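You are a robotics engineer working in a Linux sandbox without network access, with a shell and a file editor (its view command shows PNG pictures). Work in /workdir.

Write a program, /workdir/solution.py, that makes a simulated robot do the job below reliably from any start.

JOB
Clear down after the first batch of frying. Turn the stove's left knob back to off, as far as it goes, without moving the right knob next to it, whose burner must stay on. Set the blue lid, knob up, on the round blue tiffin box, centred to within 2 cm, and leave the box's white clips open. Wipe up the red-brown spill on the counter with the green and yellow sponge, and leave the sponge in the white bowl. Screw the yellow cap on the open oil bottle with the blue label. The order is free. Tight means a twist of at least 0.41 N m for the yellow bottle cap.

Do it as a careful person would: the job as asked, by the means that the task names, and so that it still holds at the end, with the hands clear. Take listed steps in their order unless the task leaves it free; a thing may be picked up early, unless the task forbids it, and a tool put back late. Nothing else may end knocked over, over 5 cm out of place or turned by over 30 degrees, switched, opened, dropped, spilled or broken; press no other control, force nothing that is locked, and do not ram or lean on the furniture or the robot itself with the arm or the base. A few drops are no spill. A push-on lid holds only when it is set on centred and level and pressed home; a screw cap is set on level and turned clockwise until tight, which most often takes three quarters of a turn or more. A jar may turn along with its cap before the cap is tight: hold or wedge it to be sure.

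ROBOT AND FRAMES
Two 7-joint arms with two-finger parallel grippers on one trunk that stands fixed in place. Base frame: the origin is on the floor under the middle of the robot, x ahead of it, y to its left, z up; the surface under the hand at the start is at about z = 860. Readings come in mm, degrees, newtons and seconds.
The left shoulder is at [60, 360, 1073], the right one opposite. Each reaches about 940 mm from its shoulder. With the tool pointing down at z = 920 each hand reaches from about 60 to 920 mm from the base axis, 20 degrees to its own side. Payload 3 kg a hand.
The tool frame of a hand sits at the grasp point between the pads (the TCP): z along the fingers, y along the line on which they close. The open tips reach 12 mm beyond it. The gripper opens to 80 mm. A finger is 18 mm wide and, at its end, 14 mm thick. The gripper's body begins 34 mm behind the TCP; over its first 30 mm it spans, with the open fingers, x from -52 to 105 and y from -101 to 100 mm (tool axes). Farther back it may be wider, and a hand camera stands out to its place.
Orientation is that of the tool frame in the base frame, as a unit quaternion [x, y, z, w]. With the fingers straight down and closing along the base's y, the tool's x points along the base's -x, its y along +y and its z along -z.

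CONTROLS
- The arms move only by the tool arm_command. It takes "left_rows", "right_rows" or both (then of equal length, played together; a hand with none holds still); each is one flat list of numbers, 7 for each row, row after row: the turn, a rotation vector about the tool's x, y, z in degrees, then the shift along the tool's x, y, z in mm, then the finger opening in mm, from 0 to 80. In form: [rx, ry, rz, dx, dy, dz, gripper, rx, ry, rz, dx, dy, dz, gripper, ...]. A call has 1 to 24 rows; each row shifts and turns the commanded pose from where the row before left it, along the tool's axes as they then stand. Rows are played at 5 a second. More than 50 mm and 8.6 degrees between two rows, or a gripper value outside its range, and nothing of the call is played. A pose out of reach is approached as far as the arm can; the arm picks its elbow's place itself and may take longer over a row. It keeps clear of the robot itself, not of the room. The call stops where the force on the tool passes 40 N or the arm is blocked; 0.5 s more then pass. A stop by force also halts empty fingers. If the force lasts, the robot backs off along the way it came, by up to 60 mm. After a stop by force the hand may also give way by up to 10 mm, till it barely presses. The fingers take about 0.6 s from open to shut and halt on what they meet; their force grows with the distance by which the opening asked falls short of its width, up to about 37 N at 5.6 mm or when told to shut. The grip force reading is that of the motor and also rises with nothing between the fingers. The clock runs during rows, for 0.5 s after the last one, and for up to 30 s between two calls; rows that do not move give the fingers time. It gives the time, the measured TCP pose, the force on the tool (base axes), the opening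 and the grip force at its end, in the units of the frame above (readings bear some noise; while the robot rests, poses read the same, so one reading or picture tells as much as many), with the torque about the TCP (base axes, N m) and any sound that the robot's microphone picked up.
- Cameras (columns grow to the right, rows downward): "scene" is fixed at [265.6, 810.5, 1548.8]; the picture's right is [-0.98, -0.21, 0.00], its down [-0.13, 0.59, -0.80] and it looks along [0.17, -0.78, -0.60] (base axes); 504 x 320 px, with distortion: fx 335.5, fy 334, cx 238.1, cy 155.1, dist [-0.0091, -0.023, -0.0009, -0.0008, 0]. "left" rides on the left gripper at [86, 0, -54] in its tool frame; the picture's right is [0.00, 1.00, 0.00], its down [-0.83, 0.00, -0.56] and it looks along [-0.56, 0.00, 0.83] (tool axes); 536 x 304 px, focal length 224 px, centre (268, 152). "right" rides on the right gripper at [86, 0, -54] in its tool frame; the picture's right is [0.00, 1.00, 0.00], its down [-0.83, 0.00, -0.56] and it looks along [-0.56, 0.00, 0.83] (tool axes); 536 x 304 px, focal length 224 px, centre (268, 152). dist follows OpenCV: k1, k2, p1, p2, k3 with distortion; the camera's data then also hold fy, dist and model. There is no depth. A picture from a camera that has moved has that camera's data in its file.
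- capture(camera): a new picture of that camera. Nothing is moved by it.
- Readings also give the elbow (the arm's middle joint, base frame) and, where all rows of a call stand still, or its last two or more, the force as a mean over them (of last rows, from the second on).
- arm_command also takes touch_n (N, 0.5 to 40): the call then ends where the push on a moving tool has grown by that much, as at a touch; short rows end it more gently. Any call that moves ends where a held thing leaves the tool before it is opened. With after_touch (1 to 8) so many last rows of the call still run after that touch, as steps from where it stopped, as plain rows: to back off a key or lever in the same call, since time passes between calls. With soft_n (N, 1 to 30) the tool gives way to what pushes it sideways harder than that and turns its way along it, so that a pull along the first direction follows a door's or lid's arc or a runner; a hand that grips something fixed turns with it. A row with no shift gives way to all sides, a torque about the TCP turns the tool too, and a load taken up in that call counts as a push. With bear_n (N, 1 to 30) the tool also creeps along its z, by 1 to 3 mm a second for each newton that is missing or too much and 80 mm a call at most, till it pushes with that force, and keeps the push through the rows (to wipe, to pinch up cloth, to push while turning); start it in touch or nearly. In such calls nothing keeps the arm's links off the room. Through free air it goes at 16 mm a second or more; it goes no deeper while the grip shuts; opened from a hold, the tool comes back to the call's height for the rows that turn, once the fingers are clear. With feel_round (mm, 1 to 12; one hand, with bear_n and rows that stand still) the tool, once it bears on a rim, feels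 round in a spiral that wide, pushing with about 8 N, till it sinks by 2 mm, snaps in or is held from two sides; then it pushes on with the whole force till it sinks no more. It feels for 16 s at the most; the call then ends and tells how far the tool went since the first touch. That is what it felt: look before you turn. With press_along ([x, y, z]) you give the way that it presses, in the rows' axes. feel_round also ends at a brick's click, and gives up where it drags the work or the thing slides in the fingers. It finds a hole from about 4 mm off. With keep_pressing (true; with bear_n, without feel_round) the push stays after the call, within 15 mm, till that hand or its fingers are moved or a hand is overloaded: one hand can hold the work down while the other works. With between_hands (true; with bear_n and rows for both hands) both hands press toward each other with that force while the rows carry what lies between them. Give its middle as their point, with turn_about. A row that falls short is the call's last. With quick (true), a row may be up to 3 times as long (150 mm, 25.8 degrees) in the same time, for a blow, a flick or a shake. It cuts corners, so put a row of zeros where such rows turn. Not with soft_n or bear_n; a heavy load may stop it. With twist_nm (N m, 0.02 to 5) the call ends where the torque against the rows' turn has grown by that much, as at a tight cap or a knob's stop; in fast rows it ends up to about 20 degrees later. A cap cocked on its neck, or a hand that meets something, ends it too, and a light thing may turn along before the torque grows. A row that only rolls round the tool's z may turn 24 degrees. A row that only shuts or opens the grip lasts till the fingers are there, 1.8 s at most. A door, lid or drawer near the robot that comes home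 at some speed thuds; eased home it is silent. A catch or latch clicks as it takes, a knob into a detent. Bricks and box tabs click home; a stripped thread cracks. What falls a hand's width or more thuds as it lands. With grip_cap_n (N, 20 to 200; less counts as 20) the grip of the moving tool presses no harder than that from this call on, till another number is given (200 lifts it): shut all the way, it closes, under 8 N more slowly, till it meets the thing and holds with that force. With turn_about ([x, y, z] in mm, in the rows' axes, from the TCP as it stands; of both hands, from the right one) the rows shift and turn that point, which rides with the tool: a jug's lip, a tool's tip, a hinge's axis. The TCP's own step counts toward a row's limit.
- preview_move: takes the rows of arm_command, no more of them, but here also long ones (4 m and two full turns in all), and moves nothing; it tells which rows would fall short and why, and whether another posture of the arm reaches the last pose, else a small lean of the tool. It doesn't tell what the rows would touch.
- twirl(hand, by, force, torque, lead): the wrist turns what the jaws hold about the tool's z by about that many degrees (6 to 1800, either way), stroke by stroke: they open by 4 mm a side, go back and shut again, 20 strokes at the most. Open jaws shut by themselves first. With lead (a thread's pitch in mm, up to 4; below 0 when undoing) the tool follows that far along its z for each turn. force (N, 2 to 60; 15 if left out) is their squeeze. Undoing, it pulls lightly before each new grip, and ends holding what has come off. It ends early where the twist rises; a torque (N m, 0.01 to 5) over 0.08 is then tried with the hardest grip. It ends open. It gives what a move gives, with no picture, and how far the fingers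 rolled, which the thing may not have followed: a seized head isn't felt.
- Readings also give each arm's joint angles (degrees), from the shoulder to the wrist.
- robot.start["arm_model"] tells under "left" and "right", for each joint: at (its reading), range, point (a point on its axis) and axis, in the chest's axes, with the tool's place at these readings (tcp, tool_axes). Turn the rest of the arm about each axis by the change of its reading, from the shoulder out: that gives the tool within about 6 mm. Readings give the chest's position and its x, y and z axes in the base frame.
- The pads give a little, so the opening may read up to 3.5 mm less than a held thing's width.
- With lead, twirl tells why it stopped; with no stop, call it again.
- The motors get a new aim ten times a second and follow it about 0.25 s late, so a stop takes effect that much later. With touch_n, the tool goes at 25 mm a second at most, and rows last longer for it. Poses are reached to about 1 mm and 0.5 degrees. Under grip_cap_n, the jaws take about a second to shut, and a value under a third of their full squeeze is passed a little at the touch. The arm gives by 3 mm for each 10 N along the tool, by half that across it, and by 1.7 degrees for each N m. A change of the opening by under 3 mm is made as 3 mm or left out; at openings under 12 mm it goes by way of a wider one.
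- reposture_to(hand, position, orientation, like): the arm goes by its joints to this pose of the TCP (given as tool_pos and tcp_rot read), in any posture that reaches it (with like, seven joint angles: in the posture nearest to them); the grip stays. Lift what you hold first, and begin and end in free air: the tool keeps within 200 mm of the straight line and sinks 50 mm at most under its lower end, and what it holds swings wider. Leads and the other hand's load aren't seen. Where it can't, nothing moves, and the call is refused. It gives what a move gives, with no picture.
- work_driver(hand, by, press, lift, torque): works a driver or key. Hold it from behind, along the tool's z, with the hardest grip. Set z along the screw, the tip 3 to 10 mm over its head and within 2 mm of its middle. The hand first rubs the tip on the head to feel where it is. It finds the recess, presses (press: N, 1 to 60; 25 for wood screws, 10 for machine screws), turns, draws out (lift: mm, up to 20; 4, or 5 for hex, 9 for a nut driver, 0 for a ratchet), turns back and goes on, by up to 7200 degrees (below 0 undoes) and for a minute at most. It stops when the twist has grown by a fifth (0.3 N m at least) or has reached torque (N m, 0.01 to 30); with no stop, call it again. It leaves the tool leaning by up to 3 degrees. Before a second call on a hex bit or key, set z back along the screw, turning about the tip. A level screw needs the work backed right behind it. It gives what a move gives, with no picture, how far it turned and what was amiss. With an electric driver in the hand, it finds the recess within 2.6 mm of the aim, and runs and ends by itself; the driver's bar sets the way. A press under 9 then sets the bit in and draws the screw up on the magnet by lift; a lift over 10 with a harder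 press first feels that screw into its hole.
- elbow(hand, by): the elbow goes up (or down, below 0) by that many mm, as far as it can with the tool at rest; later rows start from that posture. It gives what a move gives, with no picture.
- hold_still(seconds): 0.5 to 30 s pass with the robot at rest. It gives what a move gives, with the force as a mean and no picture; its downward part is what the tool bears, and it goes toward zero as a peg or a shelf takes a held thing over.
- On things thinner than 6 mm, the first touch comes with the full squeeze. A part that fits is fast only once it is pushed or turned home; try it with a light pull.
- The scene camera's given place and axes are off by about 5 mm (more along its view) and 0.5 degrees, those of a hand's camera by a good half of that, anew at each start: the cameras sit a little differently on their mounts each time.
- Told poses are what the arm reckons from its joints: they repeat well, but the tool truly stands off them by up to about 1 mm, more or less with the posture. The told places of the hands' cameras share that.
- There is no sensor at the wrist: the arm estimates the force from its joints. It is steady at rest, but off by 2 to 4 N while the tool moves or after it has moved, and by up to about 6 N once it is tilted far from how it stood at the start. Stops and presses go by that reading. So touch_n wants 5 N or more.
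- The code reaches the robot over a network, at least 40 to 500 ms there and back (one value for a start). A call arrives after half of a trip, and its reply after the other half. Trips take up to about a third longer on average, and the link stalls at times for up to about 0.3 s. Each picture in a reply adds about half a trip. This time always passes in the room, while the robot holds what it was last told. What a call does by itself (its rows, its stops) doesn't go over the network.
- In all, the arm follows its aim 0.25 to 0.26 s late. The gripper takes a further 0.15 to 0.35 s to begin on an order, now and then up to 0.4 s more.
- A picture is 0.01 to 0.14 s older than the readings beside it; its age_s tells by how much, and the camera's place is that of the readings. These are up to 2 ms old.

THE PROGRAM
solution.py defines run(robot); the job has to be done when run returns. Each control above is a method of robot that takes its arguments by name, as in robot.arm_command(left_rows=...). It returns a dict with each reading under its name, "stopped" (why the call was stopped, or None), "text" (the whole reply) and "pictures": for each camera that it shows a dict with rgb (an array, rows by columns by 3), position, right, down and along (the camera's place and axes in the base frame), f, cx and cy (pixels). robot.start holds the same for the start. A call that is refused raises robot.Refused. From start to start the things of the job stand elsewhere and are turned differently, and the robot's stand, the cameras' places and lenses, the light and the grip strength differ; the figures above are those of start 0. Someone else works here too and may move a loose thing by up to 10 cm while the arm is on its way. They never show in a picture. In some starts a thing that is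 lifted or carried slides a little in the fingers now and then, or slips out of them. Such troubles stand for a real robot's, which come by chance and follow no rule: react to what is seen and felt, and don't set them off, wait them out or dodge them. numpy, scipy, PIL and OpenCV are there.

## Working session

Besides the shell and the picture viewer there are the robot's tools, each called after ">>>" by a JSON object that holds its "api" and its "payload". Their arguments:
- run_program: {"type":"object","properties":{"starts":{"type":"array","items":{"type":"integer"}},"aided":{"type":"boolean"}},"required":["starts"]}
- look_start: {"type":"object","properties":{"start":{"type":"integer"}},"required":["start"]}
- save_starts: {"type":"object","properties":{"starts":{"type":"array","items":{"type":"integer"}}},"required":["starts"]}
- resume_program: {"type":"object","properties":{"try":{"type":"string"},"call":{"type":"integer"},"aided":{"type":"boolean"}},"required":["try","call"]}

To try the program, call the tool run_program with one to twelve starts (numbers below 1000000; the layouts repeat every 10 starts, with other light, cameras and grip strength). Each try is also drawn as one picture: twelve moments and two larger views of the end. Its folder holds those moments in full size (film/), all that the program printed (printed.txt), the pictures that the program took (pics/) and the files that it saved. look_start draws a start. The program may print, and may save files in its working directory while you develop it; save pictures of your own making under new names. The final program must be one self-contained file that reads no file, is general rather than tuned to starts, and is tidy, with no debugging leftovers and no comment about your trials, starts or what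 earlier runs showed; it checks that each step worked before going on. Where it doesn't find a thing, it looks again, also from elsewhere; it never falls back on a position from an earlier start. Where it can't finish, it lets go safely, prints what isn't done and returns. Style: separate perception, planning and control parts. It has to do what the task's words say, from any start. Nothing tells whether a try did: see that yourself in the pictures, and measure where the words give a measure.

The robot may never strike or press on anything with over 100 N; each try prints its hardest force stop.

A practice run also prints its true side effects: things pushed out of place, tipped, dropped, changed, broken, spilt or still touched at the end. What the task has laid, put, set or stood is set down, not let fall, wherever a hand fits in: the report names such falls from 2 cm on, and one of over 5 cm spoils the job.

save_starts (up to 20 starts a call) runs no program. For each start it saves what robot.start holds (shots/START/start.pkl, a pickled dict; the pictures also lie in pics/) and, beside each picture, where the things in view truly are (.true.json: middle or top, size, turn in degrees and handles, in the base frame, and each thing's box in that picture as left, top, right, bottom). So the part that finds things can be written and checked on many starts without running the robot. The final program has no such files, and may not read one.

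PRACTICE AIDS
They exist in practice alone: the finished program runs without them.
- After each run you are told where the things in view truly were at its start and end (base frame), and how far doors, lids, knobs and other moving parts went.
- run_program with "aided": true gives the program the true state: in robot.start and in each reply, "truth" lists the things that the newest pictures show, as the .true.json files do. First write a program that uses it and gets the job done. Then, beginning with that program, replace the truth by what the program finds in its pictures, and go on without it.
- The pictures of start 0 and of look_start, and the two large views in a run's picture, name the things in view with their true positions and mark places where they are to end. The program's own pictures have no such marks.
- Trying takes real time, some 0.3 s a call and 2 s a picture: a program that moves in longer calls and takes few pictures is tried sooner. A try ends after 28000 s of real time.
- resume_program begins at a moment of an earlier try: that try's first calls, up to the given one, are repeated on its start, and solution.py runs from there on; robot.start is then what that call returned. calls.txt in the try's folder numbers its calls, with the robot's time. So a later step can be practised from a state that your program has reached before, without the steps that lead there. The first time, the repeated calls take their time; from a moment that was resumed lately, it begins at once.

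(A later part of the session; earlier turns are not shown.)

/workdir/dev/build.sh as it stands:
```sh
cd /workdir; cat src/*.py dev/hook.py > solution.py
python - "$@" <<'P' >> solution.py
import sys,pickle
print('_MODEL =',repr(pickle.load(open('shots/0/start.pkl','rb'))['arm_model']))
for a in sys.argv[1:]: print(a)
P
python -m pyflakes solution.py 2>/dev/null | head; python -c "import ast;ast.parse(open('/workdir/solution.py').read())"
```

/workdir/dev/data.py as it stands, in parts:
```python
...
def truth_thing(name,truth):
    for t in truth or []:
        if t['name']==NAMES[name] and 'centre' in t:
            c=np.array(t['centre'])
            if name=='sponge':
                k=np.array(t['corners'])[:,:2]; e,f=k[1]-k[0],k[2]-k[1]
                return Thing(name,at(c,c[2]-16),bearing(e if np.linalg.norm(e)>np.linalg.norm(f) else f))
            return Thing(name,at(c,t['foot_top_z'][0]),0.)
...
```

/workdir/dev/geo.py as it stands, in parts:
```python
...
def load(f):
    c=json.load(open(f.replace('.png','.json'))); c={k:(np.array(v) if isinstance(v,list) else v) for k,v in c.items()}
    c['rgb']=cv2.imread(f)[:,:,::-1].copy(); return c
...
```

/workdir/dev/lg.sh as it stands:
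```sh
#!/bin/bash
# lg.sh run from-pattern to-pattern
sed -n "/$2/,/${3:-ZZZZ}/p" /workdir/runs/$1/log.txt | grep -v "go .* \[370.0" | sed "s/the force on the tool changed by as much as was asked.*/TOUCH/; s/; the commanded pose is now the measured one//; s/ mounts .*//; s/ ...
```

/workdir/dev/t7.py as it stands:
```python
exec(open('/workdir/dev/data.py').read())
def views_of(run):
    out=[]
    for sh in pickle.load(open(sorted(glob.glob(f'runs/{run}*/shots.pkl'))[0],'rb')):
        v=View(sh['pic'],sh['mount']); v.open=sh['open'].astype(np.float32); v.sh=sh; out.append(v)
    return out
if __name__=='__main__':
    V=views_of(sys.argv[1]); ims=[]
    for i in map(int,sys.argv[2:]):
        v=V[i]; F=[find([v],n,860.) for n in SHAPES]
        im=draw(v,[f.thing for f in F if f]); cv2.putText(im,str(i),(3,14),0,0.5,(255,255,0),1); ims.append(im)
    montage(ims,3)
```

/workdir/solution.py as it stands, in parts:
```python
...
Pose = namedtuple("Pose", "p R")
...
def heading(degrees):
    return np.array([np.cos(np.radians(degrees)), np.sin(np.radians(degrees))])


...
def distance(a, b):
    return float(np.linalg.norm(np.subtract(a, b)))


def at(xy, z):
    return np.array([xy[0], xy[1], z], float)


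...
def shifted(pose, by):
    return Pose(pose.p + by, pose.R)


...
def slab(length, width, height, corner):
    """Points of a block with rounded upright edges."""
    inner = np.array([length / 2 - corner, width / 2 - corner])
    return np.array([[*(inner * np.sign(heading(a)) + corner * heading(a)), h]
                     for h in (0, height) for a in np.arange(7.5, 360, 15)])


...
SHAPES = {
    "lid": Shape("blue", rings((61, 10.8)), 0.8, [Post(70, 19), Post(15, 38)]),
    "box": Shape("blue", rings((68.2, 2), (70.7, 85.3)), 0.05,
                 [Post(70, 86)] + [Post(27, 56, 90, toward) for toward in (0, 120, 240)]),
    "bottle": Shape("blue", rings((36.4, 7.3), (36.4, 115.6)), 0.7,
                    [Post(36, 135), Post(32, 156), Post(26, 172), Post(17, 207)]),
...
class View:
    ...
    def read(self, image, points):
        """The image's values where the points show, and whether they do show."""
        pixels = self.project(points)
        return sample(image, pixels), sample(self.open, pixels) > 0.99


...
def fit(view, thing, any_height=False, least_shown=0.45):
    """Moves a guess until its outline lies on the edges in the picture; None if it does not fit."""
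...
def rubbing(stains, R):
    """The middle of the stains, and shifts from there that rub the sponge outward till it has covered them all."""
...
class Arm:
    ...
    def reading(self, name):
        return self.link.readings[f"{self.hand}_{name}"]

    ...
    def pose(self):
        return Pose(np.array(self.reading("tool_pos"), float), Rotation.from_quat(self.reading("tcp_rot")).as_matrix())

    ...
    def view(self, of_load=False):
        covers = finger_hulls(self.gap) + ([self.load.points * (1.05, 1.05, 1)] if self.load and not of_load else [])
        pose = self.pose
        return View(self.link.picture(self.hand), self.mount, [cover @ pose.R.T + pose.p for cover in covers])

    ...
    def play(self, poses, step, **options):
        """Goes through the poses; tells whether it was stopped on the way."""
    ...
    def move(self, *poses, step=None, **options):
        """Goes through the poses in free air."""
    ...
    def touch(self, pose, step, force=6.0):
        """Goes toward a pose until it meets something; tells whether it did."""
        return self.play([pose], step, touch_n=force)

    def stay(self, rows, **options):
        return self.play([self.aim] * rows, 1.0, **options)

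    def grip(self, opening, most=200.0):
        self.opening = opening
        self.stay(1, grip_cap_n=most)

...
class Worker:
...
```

```bash
cd /workdir && W=190 dev/lg.sh 019_start1 "= turn the" "TROUBLE" | head -70 | grep -v "note \(lid\|bottle\|bowl\|cap\|sponge\)"; echo; grep -n "passed its limit\|TRAVEL\|TROUBLE" runs/019_*/log.txt | cut -c1-230
```

```text
===== turn the left knob off after call 36
37 shot 17 left
38 shot 18 right
   note box [570,243.3,860.4] 60 err [-0,0.3,0.4]
   go left merit 28 [690,200,1125.4] yaw 0 tilt 25 [15,4,0,112,-10,38,21]
39 t64 repos l n0  [690.4,200.2,1125.7] gap 80.0 0.1 F [-0,-1,-1] q [12,4,2,112,-10,39,21] 
40 shot 19 left
   go left merit 28 [690,40,1125.4] yaw 0 tilt 25 [28,15,0,97,-16,46,38]
41 t66 repos l n0  [690.3,39.7,1125.2] gap 80.0 0.2 F [2,0,-1] q [28,15,0,97,-16,46,38] 
42 shot 20 left
   match_panel (0.69,array([945.        , 56.        ,906.35005461]))
   match_panel (0.66,array([944.        , 55.5       ,906.85005461]))
   go left merit 28 [908.3,86.5,906.7] yaw 0 tilt 42 [32,28,-15,89,-18,24,36]
43 t69 repos l n0  [809.3,92.1,1105.2] gap 80.0 0.0 F [-0,0,1] q [32,28,-14,89,-18,24,36] 
44 t70 l n1 {'grip_cap_n': 200.0} [809.3,92.3,1105.3] gap 80.0 0.1 F [-0,0,1] q [32,28,-15,89,-18,24,36] 
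45 t72 l n6  [809.4,92.1,969.9] gap 80.0 0.0 F [2,-2,0] q [35,39,-19,93,-21,10,44] 
46 shot 21 left
   match_panel (0.68,array([944.        , 55.5       ,906.35005461]))
   bar_angle 33.0
47 t76 l n9  [890.5,102.4,909.8] gap 80.0 0.0 F [1,-1,1] q [25,58,-12,67,-16,15,37] 
48 t81 l n24 {'touch_n': 6.0} [903.8,102.3,909.3] gap 80.0 0.0 F [1,-2,-0] q [23,61,-10,61,-16,18,35] 
49 t83 l n16 {'touch_n': 6.0} [904,101.9,909.5] gap 79.8 0.1 F [0,-1,0] q [23,61,-10,61,-16,18,35] stopped in row 4 (left hand): TOUCH
50 t84 l n2  [899.3,103.3,908.7] gap 80.0 0.1 F [2,-0,0] q [24,60,-11,64,-16,17,36] 
51 t85 l n3  [898.6,117.1,919] gap 80.0 0.0 F [2,-0,-1] q [23,58,-10,66,-16,16,34] 
52 t86 l n3  [907.7,117.1,918] gap 80.0 0.1 F [1,-1,1] q [22,60,-10,62,-15,18,33] 
53 t87 l n1  [907.3,116,919.6] gap 80.0 0.0 F [0,-0,1] q [22,60,-10,62,-15,18,33] 
54 t90 l n12  [906.9,87.5,920.2] gap 80.0 0.1 F [1,0,0] q [24,62,-10,58,-15,21,35] 
55 t96 l n23 {'touch_n': 11} [906.6,85.6,907.9] gap 80.0 0.1 F [-4,-1,9] q [24,64,-10,57,-15,19,35] 
56 t97 l n6  [890.3,88.8,913.8] gap 80.0 0.0 F [2,-0,-1] q [26,59,-12,65,-16,18,38] 
57 t99 l n7  [809.3,93.4,970.2] gap 80.0 0.0 F [-0,0,-1] q [35,39,-19,94,-21,10,43] 
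58 shot 22 left
   match_panel (0.68,array([944.        , 55.5       ,906.85005461]))
   bar_angle 118.5
59 t103 l n9  [889.8,103.3,909.8] gap 80.0 0.0 F [1,0,2] q [25,58,-12,68,-16,15,36] 
60 t104 l n1  [890.6,101.8,909.4] gap 80.0 0.0 F [1,0,1] q [25,58,-12,67,-16,15,36] 
61 t109 l n24 {'touch_n': 6.0} [903.7,101.7,908.9] gap 80.0 0.1 F [-0,-1,-0] q [23,61,-11,61,-15,17,35] 
62 t111 l n16 {'touch_n': 6.0} [903.7,101.7,908.8] gap 80.0 0.1 F [-0,-2,-1] q [23,61,-11,61,-15,17,35] stopped in row 4 (left hand): TOUCH
63 t112 l n2  [898.9,103.4,909.5] gap 80.0 0.0 F [-0,-2,0] q [24,60,-11,64,-15,17,35] 
64 t113 l n3  [899,117.3,919.5] gap 80.0 0.0 F [0,-1,-1] q [22,58,-10,66,-15,16,33] 
65 t114 l n3  [906,116.4,920] gap 80.0 0.0 F [-3,-1,1] q [21,59,-9,63,-15,18,32] 
66 t115 l n1  [906.4,116.2,919.8] gap 79.8 0.0 F [-9,-0,2] q [22,60,-10,63,-15,18,33] 
67 t119 l n12  [907.9,110.3,923] gap 79.1 0.0 F [-6,7,3] q [23,60,-10,61,-15,20,33] stops so far: 1,the hardest at 41 N;stopped in row 12 (left hand): the force on the tool passed its limit 
TROUBLE the left hand was stopped short: stopped in row 12 (left hand): the force on the tool passed its limit at 41 N (the readings are from after the stop)
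===== turn the left knob off after call 72
73 shot 23 left
74 shot 24 right
   note box [569.9,243.2,860.4] 60 err [-0.1,0.2,0.4]
   go left merit 28 [690,200,1125.4] yaw 0 tilt 25 [15,4,0,112,-10,38,21]
75 t132 repos l n0  [690.2,199.9,1124.9] gap 80.0 0.1 F [1,-2,-1] q [12,4,3,112,-10,39,21] stops so far: 1,the hardest at 41 N
76 shot 25 left
   go left merit 28 [690,40,1125.4] yaw 0 tilt 25 [28,15,0,97,-16,46,38]
77 t134 repos l n0  [690.2,39.8,1125.2] gap 80.0 0.0 F [0,-1,-1] q [28,15,0,97,-17,46,38] stops so far: 1,the hardest at 41 N
78 shot 26 left
   match_panel (0.65,array([945.        , 54.        ,906.35005461]))
   match_panel (0.62,array([944.        , 55.        ,906.85005461]))
   go left merit 28 [908.3,86,906.7] yaw 0 tilt 42 [32,28,-15,89,-18,24,36]
79 t136 repos l n0  [809.4,92.3,1104.5] gap 80.0 0.0 F [2,-1,-0] q [32,28,-14,89,-18,24,35] stops so far: 1,the hardest at 41 N
80 t137 l n1 {'grip_cap_n': 200.0} [809.1,92.3,1105.2] gap 80.0 0.0 F [2,-0,0] q [32,28,-15,90,-18,24,36] stops so far: 1,the hardest at 41 N
81 t139 l n6  [809.3,92.1,970.3] gap 80.0 0.0 F [-0,-2,1] q [35,39,-19,94,-21,10,44] stops so far: 1,the hardest at 41 N
82 shot 27 left
   match_panel (0.66,array([945.        , 55.        ,905.85005461]))

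runs/019_start1/log.txt:112:67 t119 arm_c l n12  [907.9, 110.3, 923.0] gap 79.1 0.0 F [-6.0, 7.0, 3.0] q [23, 60, -10, 61, -15, 20, 33] stops so far: 1, the hardest at 41 N;stopped in row 12 (left hand): the force on the tool pass
runs/019_start1/log.txt:113:TROUBLE the left hand was stopped short: stopped in row 12 (left hand): the force on the tool passed its limit at 41 N (the readings are from after the stop); the commanded pose is now the measured one
runs/019_start1/log.txt:156:90 t158 arm_c l n12  [908.3, 110.5, 922.9] gap 79.1 0.0 F [-5.0, 6.0, 3.0] q [22, 60, -10, 61, -15, 19, 33] stops so far: 2, the hardest at 41 N;stopped in row 12 (left hand): the force on the tool pass
runs/019_start1/log.txt:157:TROUBLE the left hand was stopped short: stopped in row 12 (left hand): the force on the tool passed its limit at 41 N (the readings are from after the stop); the commanded pose is now the measured one
runs/019_start1/log.txt:203:TROUBLE the left hand was stopped short: out of reach
runs/019_start1/log.txt:247:139 t244 arm_c l n12  [907.3, 110.2, 922.0] gap 78.9 0.1 F [-5.0, 5.0, 3.0] q [22, 60, -10, 61, -15, 19, 34] stops so far: 3, the hardest at 42 N;stopped in row 12 (left hand): the force on the tool pas
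runs/019_start1/log.txt:248:TROUBLE the left hand was stopped short: stopped in row 12 (left hand): the force on the tool passed its limit at 42 N (the readings are from after the stop); the commanded pose is now the measured one
runs/019_start1/log.txt:291:162 t286 arm_c l n12  [907.3, 109.3, 921.8] gap 74.5 0.1 F [2.0, -0.0, -1.0] q [22, 60, -9, 61, -15, 19, 34] stops so far: 4, the hardest at 42 N;stopped in row 12 (left hand): the force on the tool pas
runs/019_start1/log.txt:292:TROUBLE the left hand was stopped short: stopped in row 12 (left hand): the force on the tool passed its limit at 40 N (the readings are from after the stop); the commanded pose is now the measured one
runs/019_start2/log.txt:187:112 t235 arm_c l n18 {'bear_n': 8} [489.9, 85.2, 874.2] gap 33.5 9.9 F [-2.0, 0.0, 2.0] q [29, 12, 2, 135, -1, 32, -41] stops so far: 1, the hardest at 40 N;stopped in row 18 (left hand): the force on t
runs/019_start2/log.txt:196:TROUBLE the sponge did not meet the counter
```

```bash
cd /workdir && W=170 dev/lg.sh 019_start2 "= wipe" "= leave" | grep -v "note \(lid\|bottle\|bowl\|cap\|box\)" | sed 's/stops so far: 1,the hardest at 40 N//' | head -90; grep -h -A3 "touch_n': 11" runs/019_start[246]/log.txt | cut -c1-150
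```

```text
===== wipe up the spill after call 84
85 t170 l n1  [809.8,114.3,971] gap 23.8 0.0 F [-2,-0,-0] q [34,38,-20,95,-19,9,40] 
86 t172 l n4  [811.6,113.9,1124.9] gap 23.8 0.1 F [-2,0,0] q [31,26,-15,89,-15,26,32] 
87 t175 repos l n0  [370,310.1,1290.7] gap 23.8 0.0 F [-2,1,0] q [7,-32,0,115,2,108,8] 
88 shot 25 left
89 shot 26 right
   note sponge [387.3,57.2,860] 62 err [0.3,-1.8,0]
   find_spill [502.07854985  78.51963746]
90 shot 27 left
91 shot 28 right
   note sponge [387.5,57.3,860] 62 err [0.5,-1.7,0]
   find_stains (1825,[500.9,79],0.97)
   find_stains (244,[483.6,104.9],0.22)
   go left merit 14 [387.5,57.3,883] yaw -118 tilt 0 [42,-19,0,131,0,68,-75]
92 t190 repos l n0  [387.8,56.8,1125.4] gap 23.8 0.0 F [-1,3,-1] q [40,-19,2,131,0,68,-75] 
93 shot 29 left
   note sponge [388.4,59.4,860] 63 err [1.4,0.4,0]
94 t193 l n7  [388.1,59,963.9] gap 80.0 0.0 F [-1,2,0] q [40,-8,2,145,0,42,-75] 
95 t194 l n1  [389.3,59.2,962.9] gap 80.0 0.0 F [-1,2,-1] q [40,-7,2,145,0,42,-75] 
96 shot 30 left
   note sponge [387.1,59.1,860] 64 err [0.1,0.1,0]
97 t196 l n2  [387,59.4,915.1] gap 80.0 0.1 F [-1,2,-0] q [39,-2,2,147,0,34,-75] 
98 shot 31 left
   note sponge [388.2,58.9,860] 61 err [1.2,-0.1,0]
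99 t198 l n1  [388.7,58.4,914.6] gap 80.0 0.1 F [-1,1,-1] q [39,-1,2,147,0,34,-75] 
100 t200 l n8 {'touch_n': 10} [389.1,58.8,882.3] gap 80.0 0.0 F [-1,2,-0] q [39,3,2,147,0,29,-75] 
101 t204 l n1 {'grip_cap_n': 25} [389.1,58.8,882.8] gap 34.0 9.7 F [-1,2,0] q [39,2,3,147,0,29,-75] stopped in row 1 (left hand): the held thing left the tool
102 t205 l n4  [388.5,59.1,922.3] gap 33.5 9.4 F [-2,1,-2] q [39,-2,3,147,0,35,-75] stopped in row 4 (left hand): the held thing left the tool
103 t206 l n1  [389.4,59.2,927.3] gap 33.5 9.2 F [-2,0,-1] q [39,-3,3,146,0,36,-75] 
104 shot 32 right
   go left merit 13 [477.3,88.2,882.8] yaw -75 tilt 0 [29,7,3,132,0,40,-41]
105 t212 l n16  [500.1,76.9,928] gap 33.5 9.4 F [-0,1,-1] q [32,7,0,132,0,40,-42] 
106 t214 l n3  [500,77.1,896.5] gap 33.5 9.9 F [-0,2,0] q [31,11,0,132,0,35,-42] 
107 t217 l n16 {'touch_n': 6.0} [500.3,77,881.3] gap 33.7 9.7 F [-1,1,2] q [31,13,1,132,0,33,-41] stopped in row 14 (left hand): TOUCH
108 t220 l n12 {'bear_n': 8} [500.7,76.6,879.4] gap 33.8 10.6 F [-2,2,8] q [31,13,1,132,0,33,-41] 
109 t223 l n9 {'bear_n': 8} [496,87,877] gap 33.8 10.0 F [-2,-3,8] q [30,12,1,134,0,32,-43] 
110 t227 l n16 {'bear_n': 8} [494.4,95.2,874.6] gap 33.8 10.5 F [-4,-4,10] q [30,12,1,135,0,31,-43] 
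111 t231 l n16 {'bear_n': 8} [493.2,94.2,872.7] gap 33.5 8.8 F [-10,0,10] q [29,12,1,135,0,31,-42] 
112 t235 l n18 {'bear_n': 8} [489.9,85.2,874.2] gap 33.5 9.9 F [-2,0,2] q [29,12,2,135,-1,32,-41] ;stopped in row 18 (left hand): the f
113 t239 l n13  [508.2,55,1137.6] gap 33.7 9.8 F [-3,2,-3] q [29,-3,5,112,0,70,-41] 
114 shot 33 left
   find_stains (41,[557.7,78.4],0.98)
115 shot 34 right
   go left merit 18 [538,91.1,882.8] yaw -75 tilt 0 [24,14,5,121,-1,43,-44]
116 t245 l n13  [558.6,79.8,928.4] gap 33.7 9.6 F [-1,-0,-2] q [25,14,3,122,-1,43,-44] 
117 t246 l n3  [558.9,79.8,896.8] gap 33.7 10.0 F [-1,0,-1] q [25,18,3,122,-1,39,-45] 
118 t250 l n16 {'touch_n': 6.0} [558.6,79.4,876] gap 33.8 10.2 F [-2,1,2] q [25,20,3,122,-1,36,-44] 
TROUBLE the sponge did not meet the counter
119 t252 r n1 {'grip_cap_n': 200.0} [370,-310.1,1291] gap 80.0 0.1 F [-1,2,-1] q [7,-32,0,115,2,108,7] 
   go left merit 27 [602.8,85.4,882.8] yaw -65 tilt 0 [23,20,3,113,-1,45,-37]
120 t254 l n10  [603,86,920.6] gap 33.7 10.3 F [-0,1,0] q [27,20,0,114,0,45,-38] 
121 t256 l n2  [602,85.8,896.4] gap 33.7 9.3 F [-2,0,-0] q [26,23,0,114,0,42,-38] 
122 t257 l n1  [603.3,84.7,897.4] gap 33.7 10.0 F [-2,0,0] q [26,23,0,114,0,42,-39] 
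123 t261 l n16 {'touch_n': 6.0} [603.7,84.5,876] gap 33.8 10.4 F [-2,1,5] q [26,25,0,114,0,40,-39] 
124 t263 l n1 {'grip_cap_n': 200.0} [603.9,84.4,876.3] gap 71.7 0.2 F [-2,0,0] q [26,25,0,114,0,40,-39] 
125 t265 l n4  [603.5,85.2,932.9] gap 71.7 0.0 F [-1,0,-0] q [26,19,0,113,0,46,-38] 
126 t267 l n5  [602.2,84.8,1125.2] gap 71.7 0.0 F [0,1,-1] q [25,8,1,99,0,71,-38] 
127 t269 repos l n0  [369.8,309.5,1290.9] gap 71.7 0.1 F [-1,1,0] q [7,-32,0,115,1,108,8] 
===== wipe up the spill after call 127
128 shot 35 left
129 shot 36 right
   note sponge [604.9,84.1,860] 112 err [0.9,1.1,-2]
   find_stains (0,'',0.99)
   find_stains (0,'',0.24)
   go left merit 27 [604.9,84.1,883] yaw -68 tilt 0 [26,9,0,98,0,72,-40]
130 t277 repos l n0  [604.4,83.4,1125.5] gap 71.7 0.1 F [0,1,-1] q [21,9,6,98,-1,72,-40] 
131 shot 37 left
   note sponge [604.8,83.5,860] 115 err [0.8,0.5,-2]
132 t280 l n7  [605,83.2,964] gap 79.8 0.1 F [-3,1,0] q [25,17,1,111,0,50,-40] 
133 t281 l n1  [604.9,84.1,962.5] gap 79.8 0.0 F [-2,2,0] q [25,17,1,111,0,50,-40] 
134 shot 38 left
   note sponge [603.8,83.4,860] 116 err [-0.2,0.4,-2]
135 t283 l n2  [604,83.8,914.8] gap 79.8 0.0 F [-2,1,-1] q [25,21,1,113,0,44,-40] 
136 shot 39 left
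137 t285 l n4  [604.7,83.3,963.2] gap 79.8 0.0 F [0,2,-0] q [25,17,2,111,0,50,-40] 
138 t287 l n5  [604.8,83.8,1124.2] gap 79.8 0.0 F [-0,0,-0] q [24,9,2,98,0,72,-40] 
139 t289 repos l n0  [369.6,309.7,1290.6] gap 79.8 0.1 F [-2,0,-2] q [8,-32,0,115,1,108,8] 
140 shot 40 left
141 shot 41 right
   note sponge [604,84.1,860] 113 err [0,1.1,-2]
   note sponge [604,84.1,860] 113 err [0,1.1,-2]
   go left merit 27 [604,84.1,883] yaw -67 tilt 0 [26,9,0,98,0,72,-39]
142 t295 repos l n0  [604.4,84.2,1125] gap 79.8 0.0 F [-1,0,0] q [21,9,6,98,-1,72,-38] 
143 shot 42 left
   note sponge [604.8,83.8,860] 115 err [0.8,0.8,-2]
144 t298 l n7  [604.5,83.9,964] gap 79.8 0.1 F [0,0,-0] q [25,17,1,112,0,50,-39] 
145 t299 l n1  [604.9,84,961.9] gap 79.8 0.1 F [1,1,-1] q [25,17,1,111,0,51,-39] 
146 shot 43 left
147 t301 l n2  [605,83.4,914.6] gap 79.8 0.0 F [-2,0,1] q [25,21,1,113,0,45,-39] 
148 shot 44 left
56 t104 arm_c l n23 {'touch_n': 11} [906.4, 108.8, 914.6] gap 23.6 0.0 F [-5.0, -1.0, 2.0] q [23, 61, -10, 62, -15, 17, 33] stopped in row 18 (left ha
57 t106 arm_c l n6  [890.3, 110.9, 920.0] gap 23.8 0.1 F [-4.0, 0.0, -0.0] q [24, 56, -12, 69, -15, 15, 35] 
58 t108 arm_c l n7  [810.1, 114.9, 971.1] gap 23.8 0.0 F [-4.0, -1.0, -2.0] q [33, 37, -19, 96, -20, 8, 41] 
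59 shot 22 left
--
69 t133 arm_c l n23 {'touch_n': 11} [907.6, 109.1, 913.4] gap 24.1 1.3 F [-4.0, 1.0, 1.0] q [23, 61, -11, 61, -14, 18, 33] stopped in row 17 (left han
70 t135 arm_c l n6  [889.5, 111.2, 920.7] gap 23.8 0.1 F [-2.0, 2.0, -1.0] q [24, 56, -12, 69, -15, 15, 35] 
71 t137 arm_c l n7  [808.3, 114.3, 970.7] gap 23.8 0.1 F [-2.0, -1.0, 0.0] q [34, 37, -19, 96, -19, 8, 41] 
72 shot 23 left
--
81 t163 arm_c l n23 {'touch_n': 11} [907.2, 109.1, 910.7] gap 23.8 0.1 F [-3.0, 0.0, -2.0] q [23, 61, -11, 61, -14, 17, 33] stopped in row 23 (left ha
82 t165 arm_c l n6  [889.1, 111.5, 919.9] gap 23.8 0.0 F [-1.0, 0.0, -2.0] q [25, 56, -12, 69, -15, 16, 35] 
83 t167 arm_c l n7  [809.8, 114.5, 971.0] gap 23.8 0.0 F [-2.0, -0.0, -1.0] q [34, 38, -20, 95, -19, 9, 40] 
84 shot 24 left
--
53 t85 arm_c l n23 {'touch_n': 11} [907.5, 36.1, 911.6] gap 80.0 0.0 F [-0.0, -1.0, 2.0] q [29, 71, -17, 43, -6, 27, 34] stopped in row 17 (left hand)
54 t87 arm_c l n6  [888.6, 38.2, 921.7] gap 80.0 0.1 F [-0.0, -1.0, 2.0] q [32, 63, -18, 57, -7, 22, 35] 
55 t89 arm_c l n7  [809.8, 42.7, 969.0] gap 80.0 0.1 F [-0.0, -1.0, 1.0] q [43, 43, -25, 88, -11, 13, 40] 
56 shot 21 left
--
53 t85 arm_c l n23 {'touch_n': 11} [905.2, 136.1, 907.3] gap 79.9 0.1 F [-2.0, -4.0, 1.0] q [21, 59, -9, 64, -7, 19, 25] stopped in row 22 (left hand)
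54 t86 arm_c l n6  [889.9, 139.4, 918.2] gap 79.9 0.0 F [-1.0, -1.0, 0.0] q [23, 55, -11, 70, -9, 19, 27] 
55 t89 arm_c l n7  [810.1, 141.9, 967.4] gap 79.9 0.1 F [-1.0, -1.0, 0.0] q [30, 36, -16, 97, -12, 11, 30] 
56 shot 21 left
```

```bash
cd /workdir && python dev/t7.py 019_start2 31 38 39 43 44 33 22 23 24; grep -h "grip_cap_n': 2[05]\b\|grip_cap_n': [3-9][0-9]\b" runs/0{05,06,07,08,09,1[0-5]}_*/log.txt 2>/dev/null | cut -c1-130 | head -20; W=150 dev/lg.sh 019_start2 "= turn the" "= wipe" | grep -v "note\|match" | sed -n 8,60p
```

```text
41 t70 repos l n0  [689.6,41.2,1124.9] gap 80.0 0.0 F [-3,1,-2] q [28,15,1,97,-16,46,38] 
42 shot 20 left
   go left merit 11 [907.3,108.5,907.9] yaw 0 tilt 42 [31,26,-15,92,-17,22,34]
43 t75 repos l n0  [808.3,114.2,1105.9] gap 80.0 0.0 F [-1,1,-0] q [31,26,-14,92,-17,22,34] 
44 t76 l n1 {'grip_cap_n': 200.0} [808.3,114.2,1105.6] gap 23.8 0.1 F [-1,1,-0] q [31,26,-14,92,-17,22,34] 
45 t79 l n6  [808.4,114.6,971.1] gap 23.8 0.2 F [-3,0,-1] q [33,37,-19,96,-20,8,41] 
46 shot 21 left
   bar_angle 31.5
47 t83 l n9  [889,125.5,910.6] gap 23.8 0.1 F [-2,1,-1] q [23,56,-11,71,-16,13,34] 
48 t84 l n1  [891.1,124.7,909.6] gap 23.8 0.0 F [-2,1,-1] q [23,56,-11,70,-16,13,34] 
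49 t89 l n24 {'touch_n': 6.0} [903.8,124.7,908.9] gap 23.8 0.1 F [-5,0,-0] q [22,59,-10,64,-15,16,33] 
50 t91 l n16 {'touch_n': 6.0} [903.8,124.6,909.1] gap 23.8 0.0 F [-2,-1,-0] q [22,59,-10,65,-15,16,33] stopped in row 5 (left hand): TOUCH
51 t92 l n2  [899.4,125.6,909.5] gap 23.8 0.0 F [-1,-0,-1] q [22,58,-10,67,-15,15,33] 
52 t94 l n3  [899,139.5,919.2] gap 23.8 0.1 F [-3,0,-0] q [21,56,-10,69,-15,14,32] 
53 t95 l n1  [898.9,138.6,920.5] gap 23.8 0.0 F [-2,-0,-0] q [21,56,-10,69,-15,14,32] 
54 t96 l n3  [907,138.9,920.1] gap 23.8 0.1 F [-3,1,-2] q [20,58,-9,66,-15,16,31] 
55 t100 l n12  [907.1,109.5,920.5] gap 23.8 0.0 F [-3,0,0] q [22,60,-10,61,-15,18,33] 
56 t104 l n23 {'touch_n': 11} [906.4,108.8,914.6] gap 23.6 0.0 F [-5,-1,2] q [23,61,-10,62,-15,17,33] stopped in row 18 (left hand): TOUCH
57 t106 l n6  [890.3,110.9,920] gap 23.8 0.1 F [-4,0,-0] q [24,56,-12,69,-15,15,35] 
58 t108 l n7  [810.1,114.9,971.1] gap 23.8 0.0 F [-4,-1,-2] q [33,37,-19,96,-20,8,41] 
59 shot 22 left
   bar_angle 90.0
60 t112 l n9  [890.8,126.4,911.4] gap 23.8 0.1 F [-4,1,-0] q [23,56,-11,70,-15,14,34] 
61 t113 l n1  [891.1,124.6,909.4] gap 23.8 0.0 F [-3,1,-1] q [23,57,-11,70,-15,14,34] 
62 t119 l n24 {'touch_n': 6.0} [903.9,124.3,909.7] gap 23.8 0.0 F [-4,0,0] q [22,59,-11,65,-15,15,33] 
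63 t120 l n16 {'touch_n': 6.0} [903.9,124.3,909.8] gap 23.8 0.0 F [-2,1,-0] q [22,59,-11,65,-15,15,33] stopped in row 4 (left hand): TOUCH
64 t122 l n2  [899.2,125.2,909.9] gap 23.8 0.0 F [-2,-1,-1] q [22,58,-11,67,-15,15,33] 
65 t123 l n3  [899.3,139.5,920.2] gap 23.8 0.0 F [-1,-0,0] q [21,56,-10,69,-15,14,32] 
66 t125 l n3  [907,139.8,919.3] gap 23.8 0.0 F [-2,1,0] q [20,58,-9,66,-14,16,31] 
67 t126 l n1  [908,139,920.6] gap 23.8 0.1 F [-2,1,0] q [20,58,-10,65,-14,16,31] 
68 t129 l n12  [908.2,109.7,920.4] gap 23.8 0.2 F [-1,1,-1] q [23,60,-11,61,-14,18,33] 
69 t133 l n23 {'touch_n': 11} [907.6,109.1,913.4] gap 24.1 1.3 F [-4,1,1] q [23,61,-11,61,-14,18,33] stopped in row 17 (left hand): TOUCH
70 t135 l n6  [889.5,111.2,920.7] gap 23.8 0.1 F [-2,2,-1] q [24,56,-12,69,-15,15,35] 
71 t137 l n7  [808.3,114.3,970.7] gap 23.8 0.1 F [-2,-1,0] q [34,37,-19,96,-19,8,41] 
72 shot 23 left
   bar_angle 102.0
73 t141 l n9  [890.7,125.5,911.1] gap 23.8 0.0 F [-2,2,-1] q [23,56,-12,70,-15,13,34] 
74 t142 l n1  [890.5,125.7,910.7] gap 23.8 0.0 F [-2,2,-1] q [23,56,-12,71,-15,13,34] 
75 t148 l n24 {'touch_n': 6.0} [903.7,125.6,910.3] gap 23.8 0.1 F [-5,-1,-2] q [22,59,-11,65,-14,15,33] 
76 t150 l n16 {'touch_n': 6.0} [903.7,125.7,910.1] gap 23.8 0.1 F [-3,-1,-2] q [22,59,-11,65,-14,15,33] stopped in row 4 (left hand): TOUCH
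77 t151 l n2  [899.7,124.3,909.8] gap 23.8 0.1 F [-3,-1,-0] q [22,58,-11,67,-14,15,33] 
78 t153 l n3  [899,138.6,919.8] gap 23.8 0.1 F [-4,-0,-3] q [21,56,-10,69,-14,15,31] 
79 t154 l n3  [907.7,139.1,920] gap 23.8 0.0 F [-3,0,-3] q [20,58,-9,65,-14,16,30] 
80 t157 l n12  [907.7,109.7,919.7] gap 23.8 0.1 F [-3,1,-1] q [23,60,-10,61,-14,19,32] 
81 t163 l n23 {'touch_n': 11} [907.2,109.1,910.7] gap 23.8 0.1 F [-3,0,-2] q [23,61,-11,61,-14,17,33] stopped in row 23 (left hand): TOUCH
82 t165 l n6  [889.1,111.5,919.9] gap 23.8 0.0 F [-1,0,-2] q [25,56,-12,69,-15,16,35] 
83 t167 l n7  [809.8,114.5,971] gap 23.8 0.0 F [-2,-0,-1] q [34,38,-20,95,-19,9,40] 
84 shot 24 left
   bar_angle 120.0
===== wipe up the spill after call 84
```

View /workdir/dev/a.png

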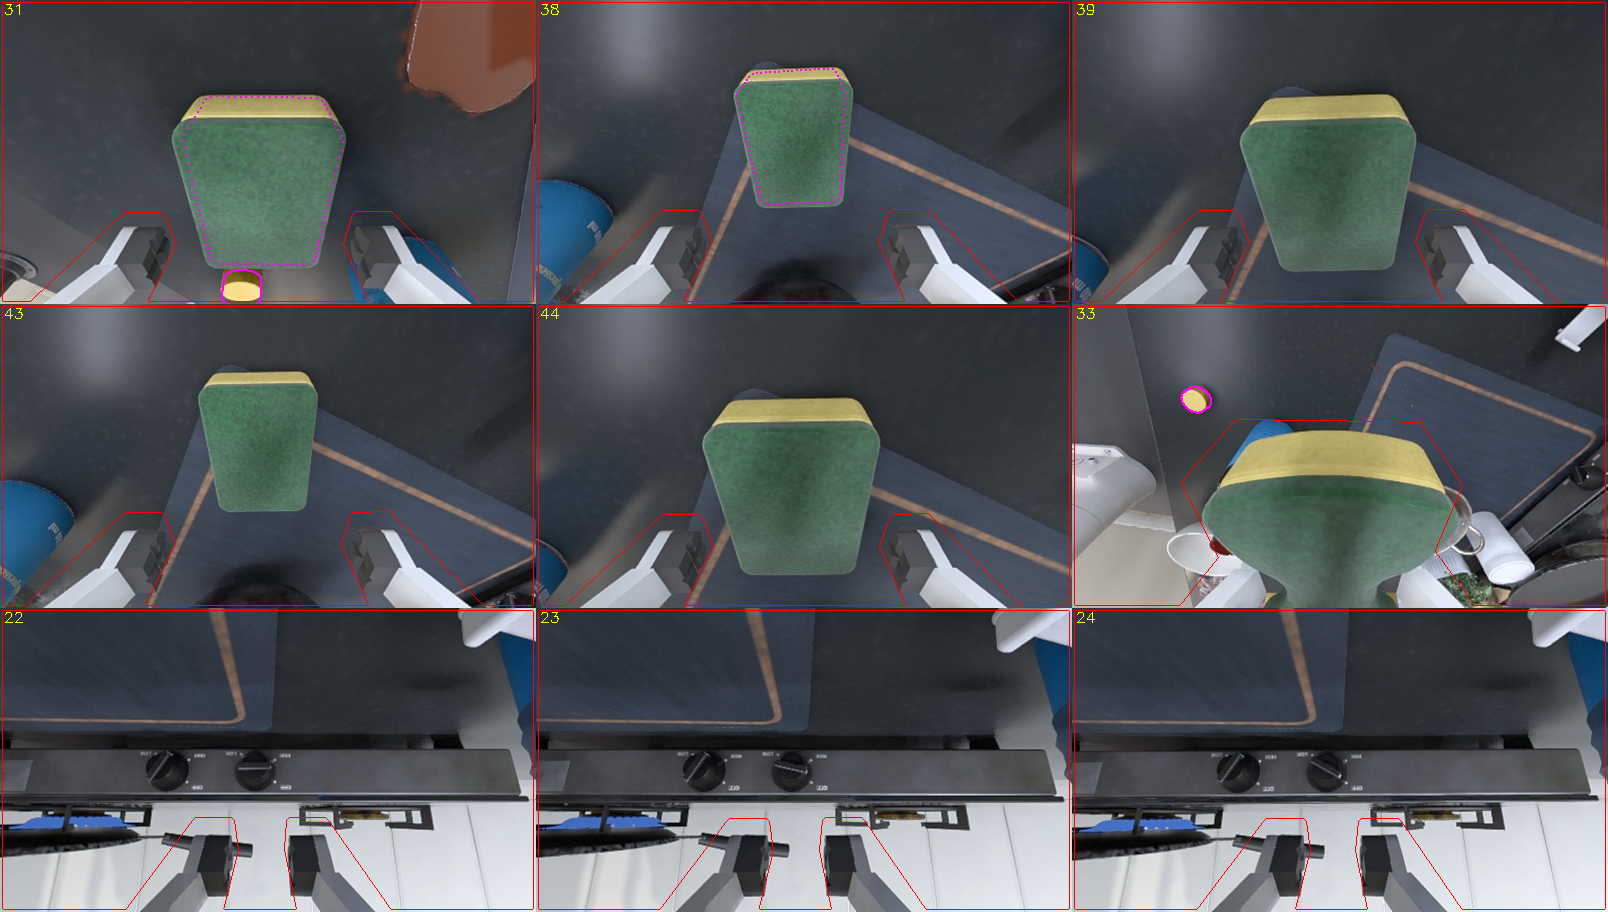

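```bash
cd /workdir && cat > dev/t11.py <<'EOF'
__name__='x'; exec(open('/workdir/dev/t7.py').read())
import itertools
data=[]
for run in ['019_start2','019_start1','019_start4','019_start6']:
    for i,v in enumerate(views_of(run)):
        t=truth_thing('sponge',v.sh['truth'])
        if t and t.p[2]<866 and distance(v.camera.p,t.p)<260 and v.sh['load'] is None and v.sh['mount'].any(): data.append((v,t))
print(len(data))
tr=[t for t in data[0][0].sh['truth'] if t['name']=='sponge'][0]; print(tr)
def ev(L,W,H,c):
    SHAPES['sponge']=SHAPES['sponge']._replace(points=slab(L,W,H,c)); o=[];e=[]
    for v,t in data:
        s=fit(v,t._replace(p=at(t.p,860.)),least_shown=0.3); o.append(s.support if s else 0)
        if s: e.append(distance(s.thing.p[:2],t.p[:2]))
    return np.mean(o),min(o),np.mean(e),np.max(e)
for a in [(90,60,32,6),(90,64,32,6),(92,64,32,6),(92,66,32,6),(90,66,32,6),(92,65,32,8),(94,66,32,8),(91,65,33,6),(90,65,32,4)]: print(a,np.round(ev(*a),2).tolist())
EOF
python dev/t11.py
cat src/*.py dev/hook.py > solution.py; cat >> solution.py <<'EOF'
_MODEL = pickle.load(open('/workdir/shots/0/start.pkl','rb'))['arm_model'] if False else None
EOF
bash dev/build.sh; cat >> solution.py <<'EOF'
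def run(robot):
    robot.start['arm_model'] = _MODEL
    w = Worker(robot); arm = w.arms[0]; p0 = arm.pose
    st = np.array([heading(a)*(27,38) for a in range(0,360,30)])
    for shut, most, bear in ((32,25,8),(26,25,8),(20,25,8),(0,20,8),(32,25,5),(26,25,5)):
        arm.grip(shut, most); arm.stay(2)
        g = arm.gap, arm.reading('finger_force')
        w.arms[0].view()
        arm.play([shifted(p0, 14*Z)], 10); arm.touch(shifted(p0,-10*Z),1.5); z=[arm.pose.p[2]]
        arm.stay(12, bear_n=bear); z.append(arm.pose.p[2])
        for lap in np.array_split(rubbing(st, p0.R)[1], 4):
            if arm.pose.p[2] < 875.5: break
            arm.play([Pose(at(p0.p + s, arm.aim.p[2]), p0.R) for s in lap], 10, bear_n=bear); z.append(arm.pose.p[2])
        w.arms[0].view()
        print(shut, most, bear, g, np.round(z,1).tolist(), arm.gap, arm.reading('finger_force'))
        arm.move(Pose(at(p0.p, arm.pose.p[2]), p0.R), step=10)
        arm.grip(80); arm.move(p0, step=5)
    pickle.dump(_shots, open('shots.pkl', 'wb'))
EOF
```

```text
20
{'name': 'sponge', 'centre': [387.0, 59.0, 876.0], 'corners': [[434.0, 85.0, 863.0], [381.0, 112.0, 877.0], [340.0, 33.0, 889.0], [393.0, 5.0, 863.0]], 'top_z': 892.0}
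(90, 60, 32, 6) [0.56, 0.0, 1.07, 2.14]
(90, 64, 32, 6) [0.89, 0.7, 1.3, 2.6]
(92, 64, 32, 6) [0.93, 0.7, 0.87, 1.64]
(92, 66, 32, 6) [0.74, 0.0, 0.95, 2.66]
(90, 66, 32, 6) [0.72, 0.0, 1.51, 3.06]
(92, 65, 32, 8) [0.88, 0.0, 0.87, 2.05]
(94, 66, 32, 8) [0.78, 0.0, 1.05, 2.26]
(91, 65, 33, 6) [0.79, 0.0, 1.13, 2.64]
(90, 65, 32, 4) [0.77, 0.0, 1.24, 2.59]
```

>>> {"api": "resume_program", "payload": {"try": "runs/019_start2", "call": 100, "aided": true}}

```text
start 2: the program ran to its end; ended at 350 s after 70 calls; force stops 0; side effects: none; picture: runs/020_start2/film.png
truly, at the start (base frame, mm): left stove knob middle [934.0, 105.0, 906.0], turned to 90.0 degrees (shut 0.0, open 170.0); tiffin lid middle [455.0, 273.0, 879.0], turned -45.0 degrees; blue tiffin box middle [762.0, 283.0, 903.0], turned 23.0 degrees; sponge middle [387.0, 59.0, 876.0]; blue oil bottle middle [436.0, -71.0, 961.0], turned 99.0 degrees; right stove knob middle [934.0, 15.0, 906.0], turned to 90.0 degrees (shut 0.0, open 170.0); mustard cup middle [602.0, -301.0, 885.0], turned -90.0 degrees; kadai pan middle [674.0, -140.0, 908.0], turned -90.0 degrees; spice spoon middle [687.0, -381.0, 907.0], turned -110.0 degrees; back tiffin clip middle [675.0, 331.0, 906.0], turned to 100.0 degrees (shut 0.0, open 100.0); coriander cup middle [663.0, -311.0, 885.0], turned -90.0 degrees; cumin cup middle [562.0, -350.0, 885.0], turned -90.0 degrees; chilli cup middle [624.0, -359.0, 885.0], turned -90.0 degrees; red bottle cap middle [754.0, -534.0, 1017.0], turned -90.0 degrees; round spice box middle [624.0, -359.0, 890.0], turned -90.0 degrees; turmeric cup middle [685.0, -369.0, 885.0], turned -90.0 degrees
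truly, at the end (base frame, mm): left stove knob middle [934.0, 105.0, 906.0], turned to 0.2 degrees (shut 0.0, open 170.0); tiffin lid middle [455.0, 273.0, 879.0], turned -45.0 degrees; blue tiffin box middle [762.0, 283.0, 903.0], turned 23.0 degrees; sponge middle [401.0, 80.0, 876.0]; mixing bowl top [345.0, -338.0, 868.0], turned 9.0 degrees; blue oil bottle middle [436.0, -71.0, 961.0], turned 99.0 degrees; right stove knob middle [934.0, 15.0, 906.0], turned to 90.0 degrees (shut 0.0, open 170.0); yellow bottle cap middle [320.0, -30.0, 868.0], turned -90.0 degrees; kadai pan middle [674.0, -140.0, 908.0], turned -90.0 degrees; bag of flour middle [461.0, 184.0, 568.0], turned -90.0 degrees; blue work mat middle [734.0, -83.0, 861.0], turned -90.0 degrees; front tiffin clip middle [750.0, 184.0, 906.0], turned to 100.0 degrees (shut 0.0, open 100.0); back tiffin clip middle [675.0, 331.0, 906.0], turned to 100.0 degrees (shut 0.0, open 100.0); cereal bowl middle [345.0, -338.0, 894.0], turned 9.0 degrees; mustard cup middle [602.0, -301.0, 885.0], turned -90.0 degrees; left counter cupboard door middle [273.0, 33.0, 464.0], turned to 0.0 degrees (shut 0.0, open 108.0)
truly, parts that move: left stove knob turns from 0 (shut) to 170 (open) degrees: 90 at the start, -0 to 90 on the way, 0.2 at the end; right stove knob turns from 0 (shut) to 170 (open) degrees: 90 at the start, 90 to 90 on the way, 90 at the end; back tiffin clip turns from 0 (shut) to 100 (open) degrees: 100 at the start, 100 to 100 on the way, 100 at the end; front tiffin clip turns from 0 (shut) to 100 (open) degrees: 100 at the start, 100 to 100 on the way, 100 at the end; side tiffin clip turns from 0 (shut) to 100 (open) degrees: 100 at the start, 100 to 100 on the way, 100 at the end; left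 counter cupboard door turns from 0 (shut) to 108 (open) degrees: 0 at the start, 0 to 0 on the way, 0 at the end
32 25 8 (31.9, 9.9) [880.6, 878.8, 876.6, 875.2] 33.8 10.4
26 25 8 (27.7, 13.2) [877.2, 875.6, 873.3] 28.3 13.1
20 25 8 (22.7, 18.7) [877.6, 876.6, 875.1] 22.8 20.0
0 20 8 (23.6, 17.3) [878.0, 876.5, 875.7, 874.7] 23.9 18.7
32 25 5 (33.5, 9.0) [874.3, 873.6] 33.5 9.0
26 25 5 (28.1, 13.1) [880.0, 879.4, 878.2, 877.8, 877.7, 877.1] 28.2 13.5
```

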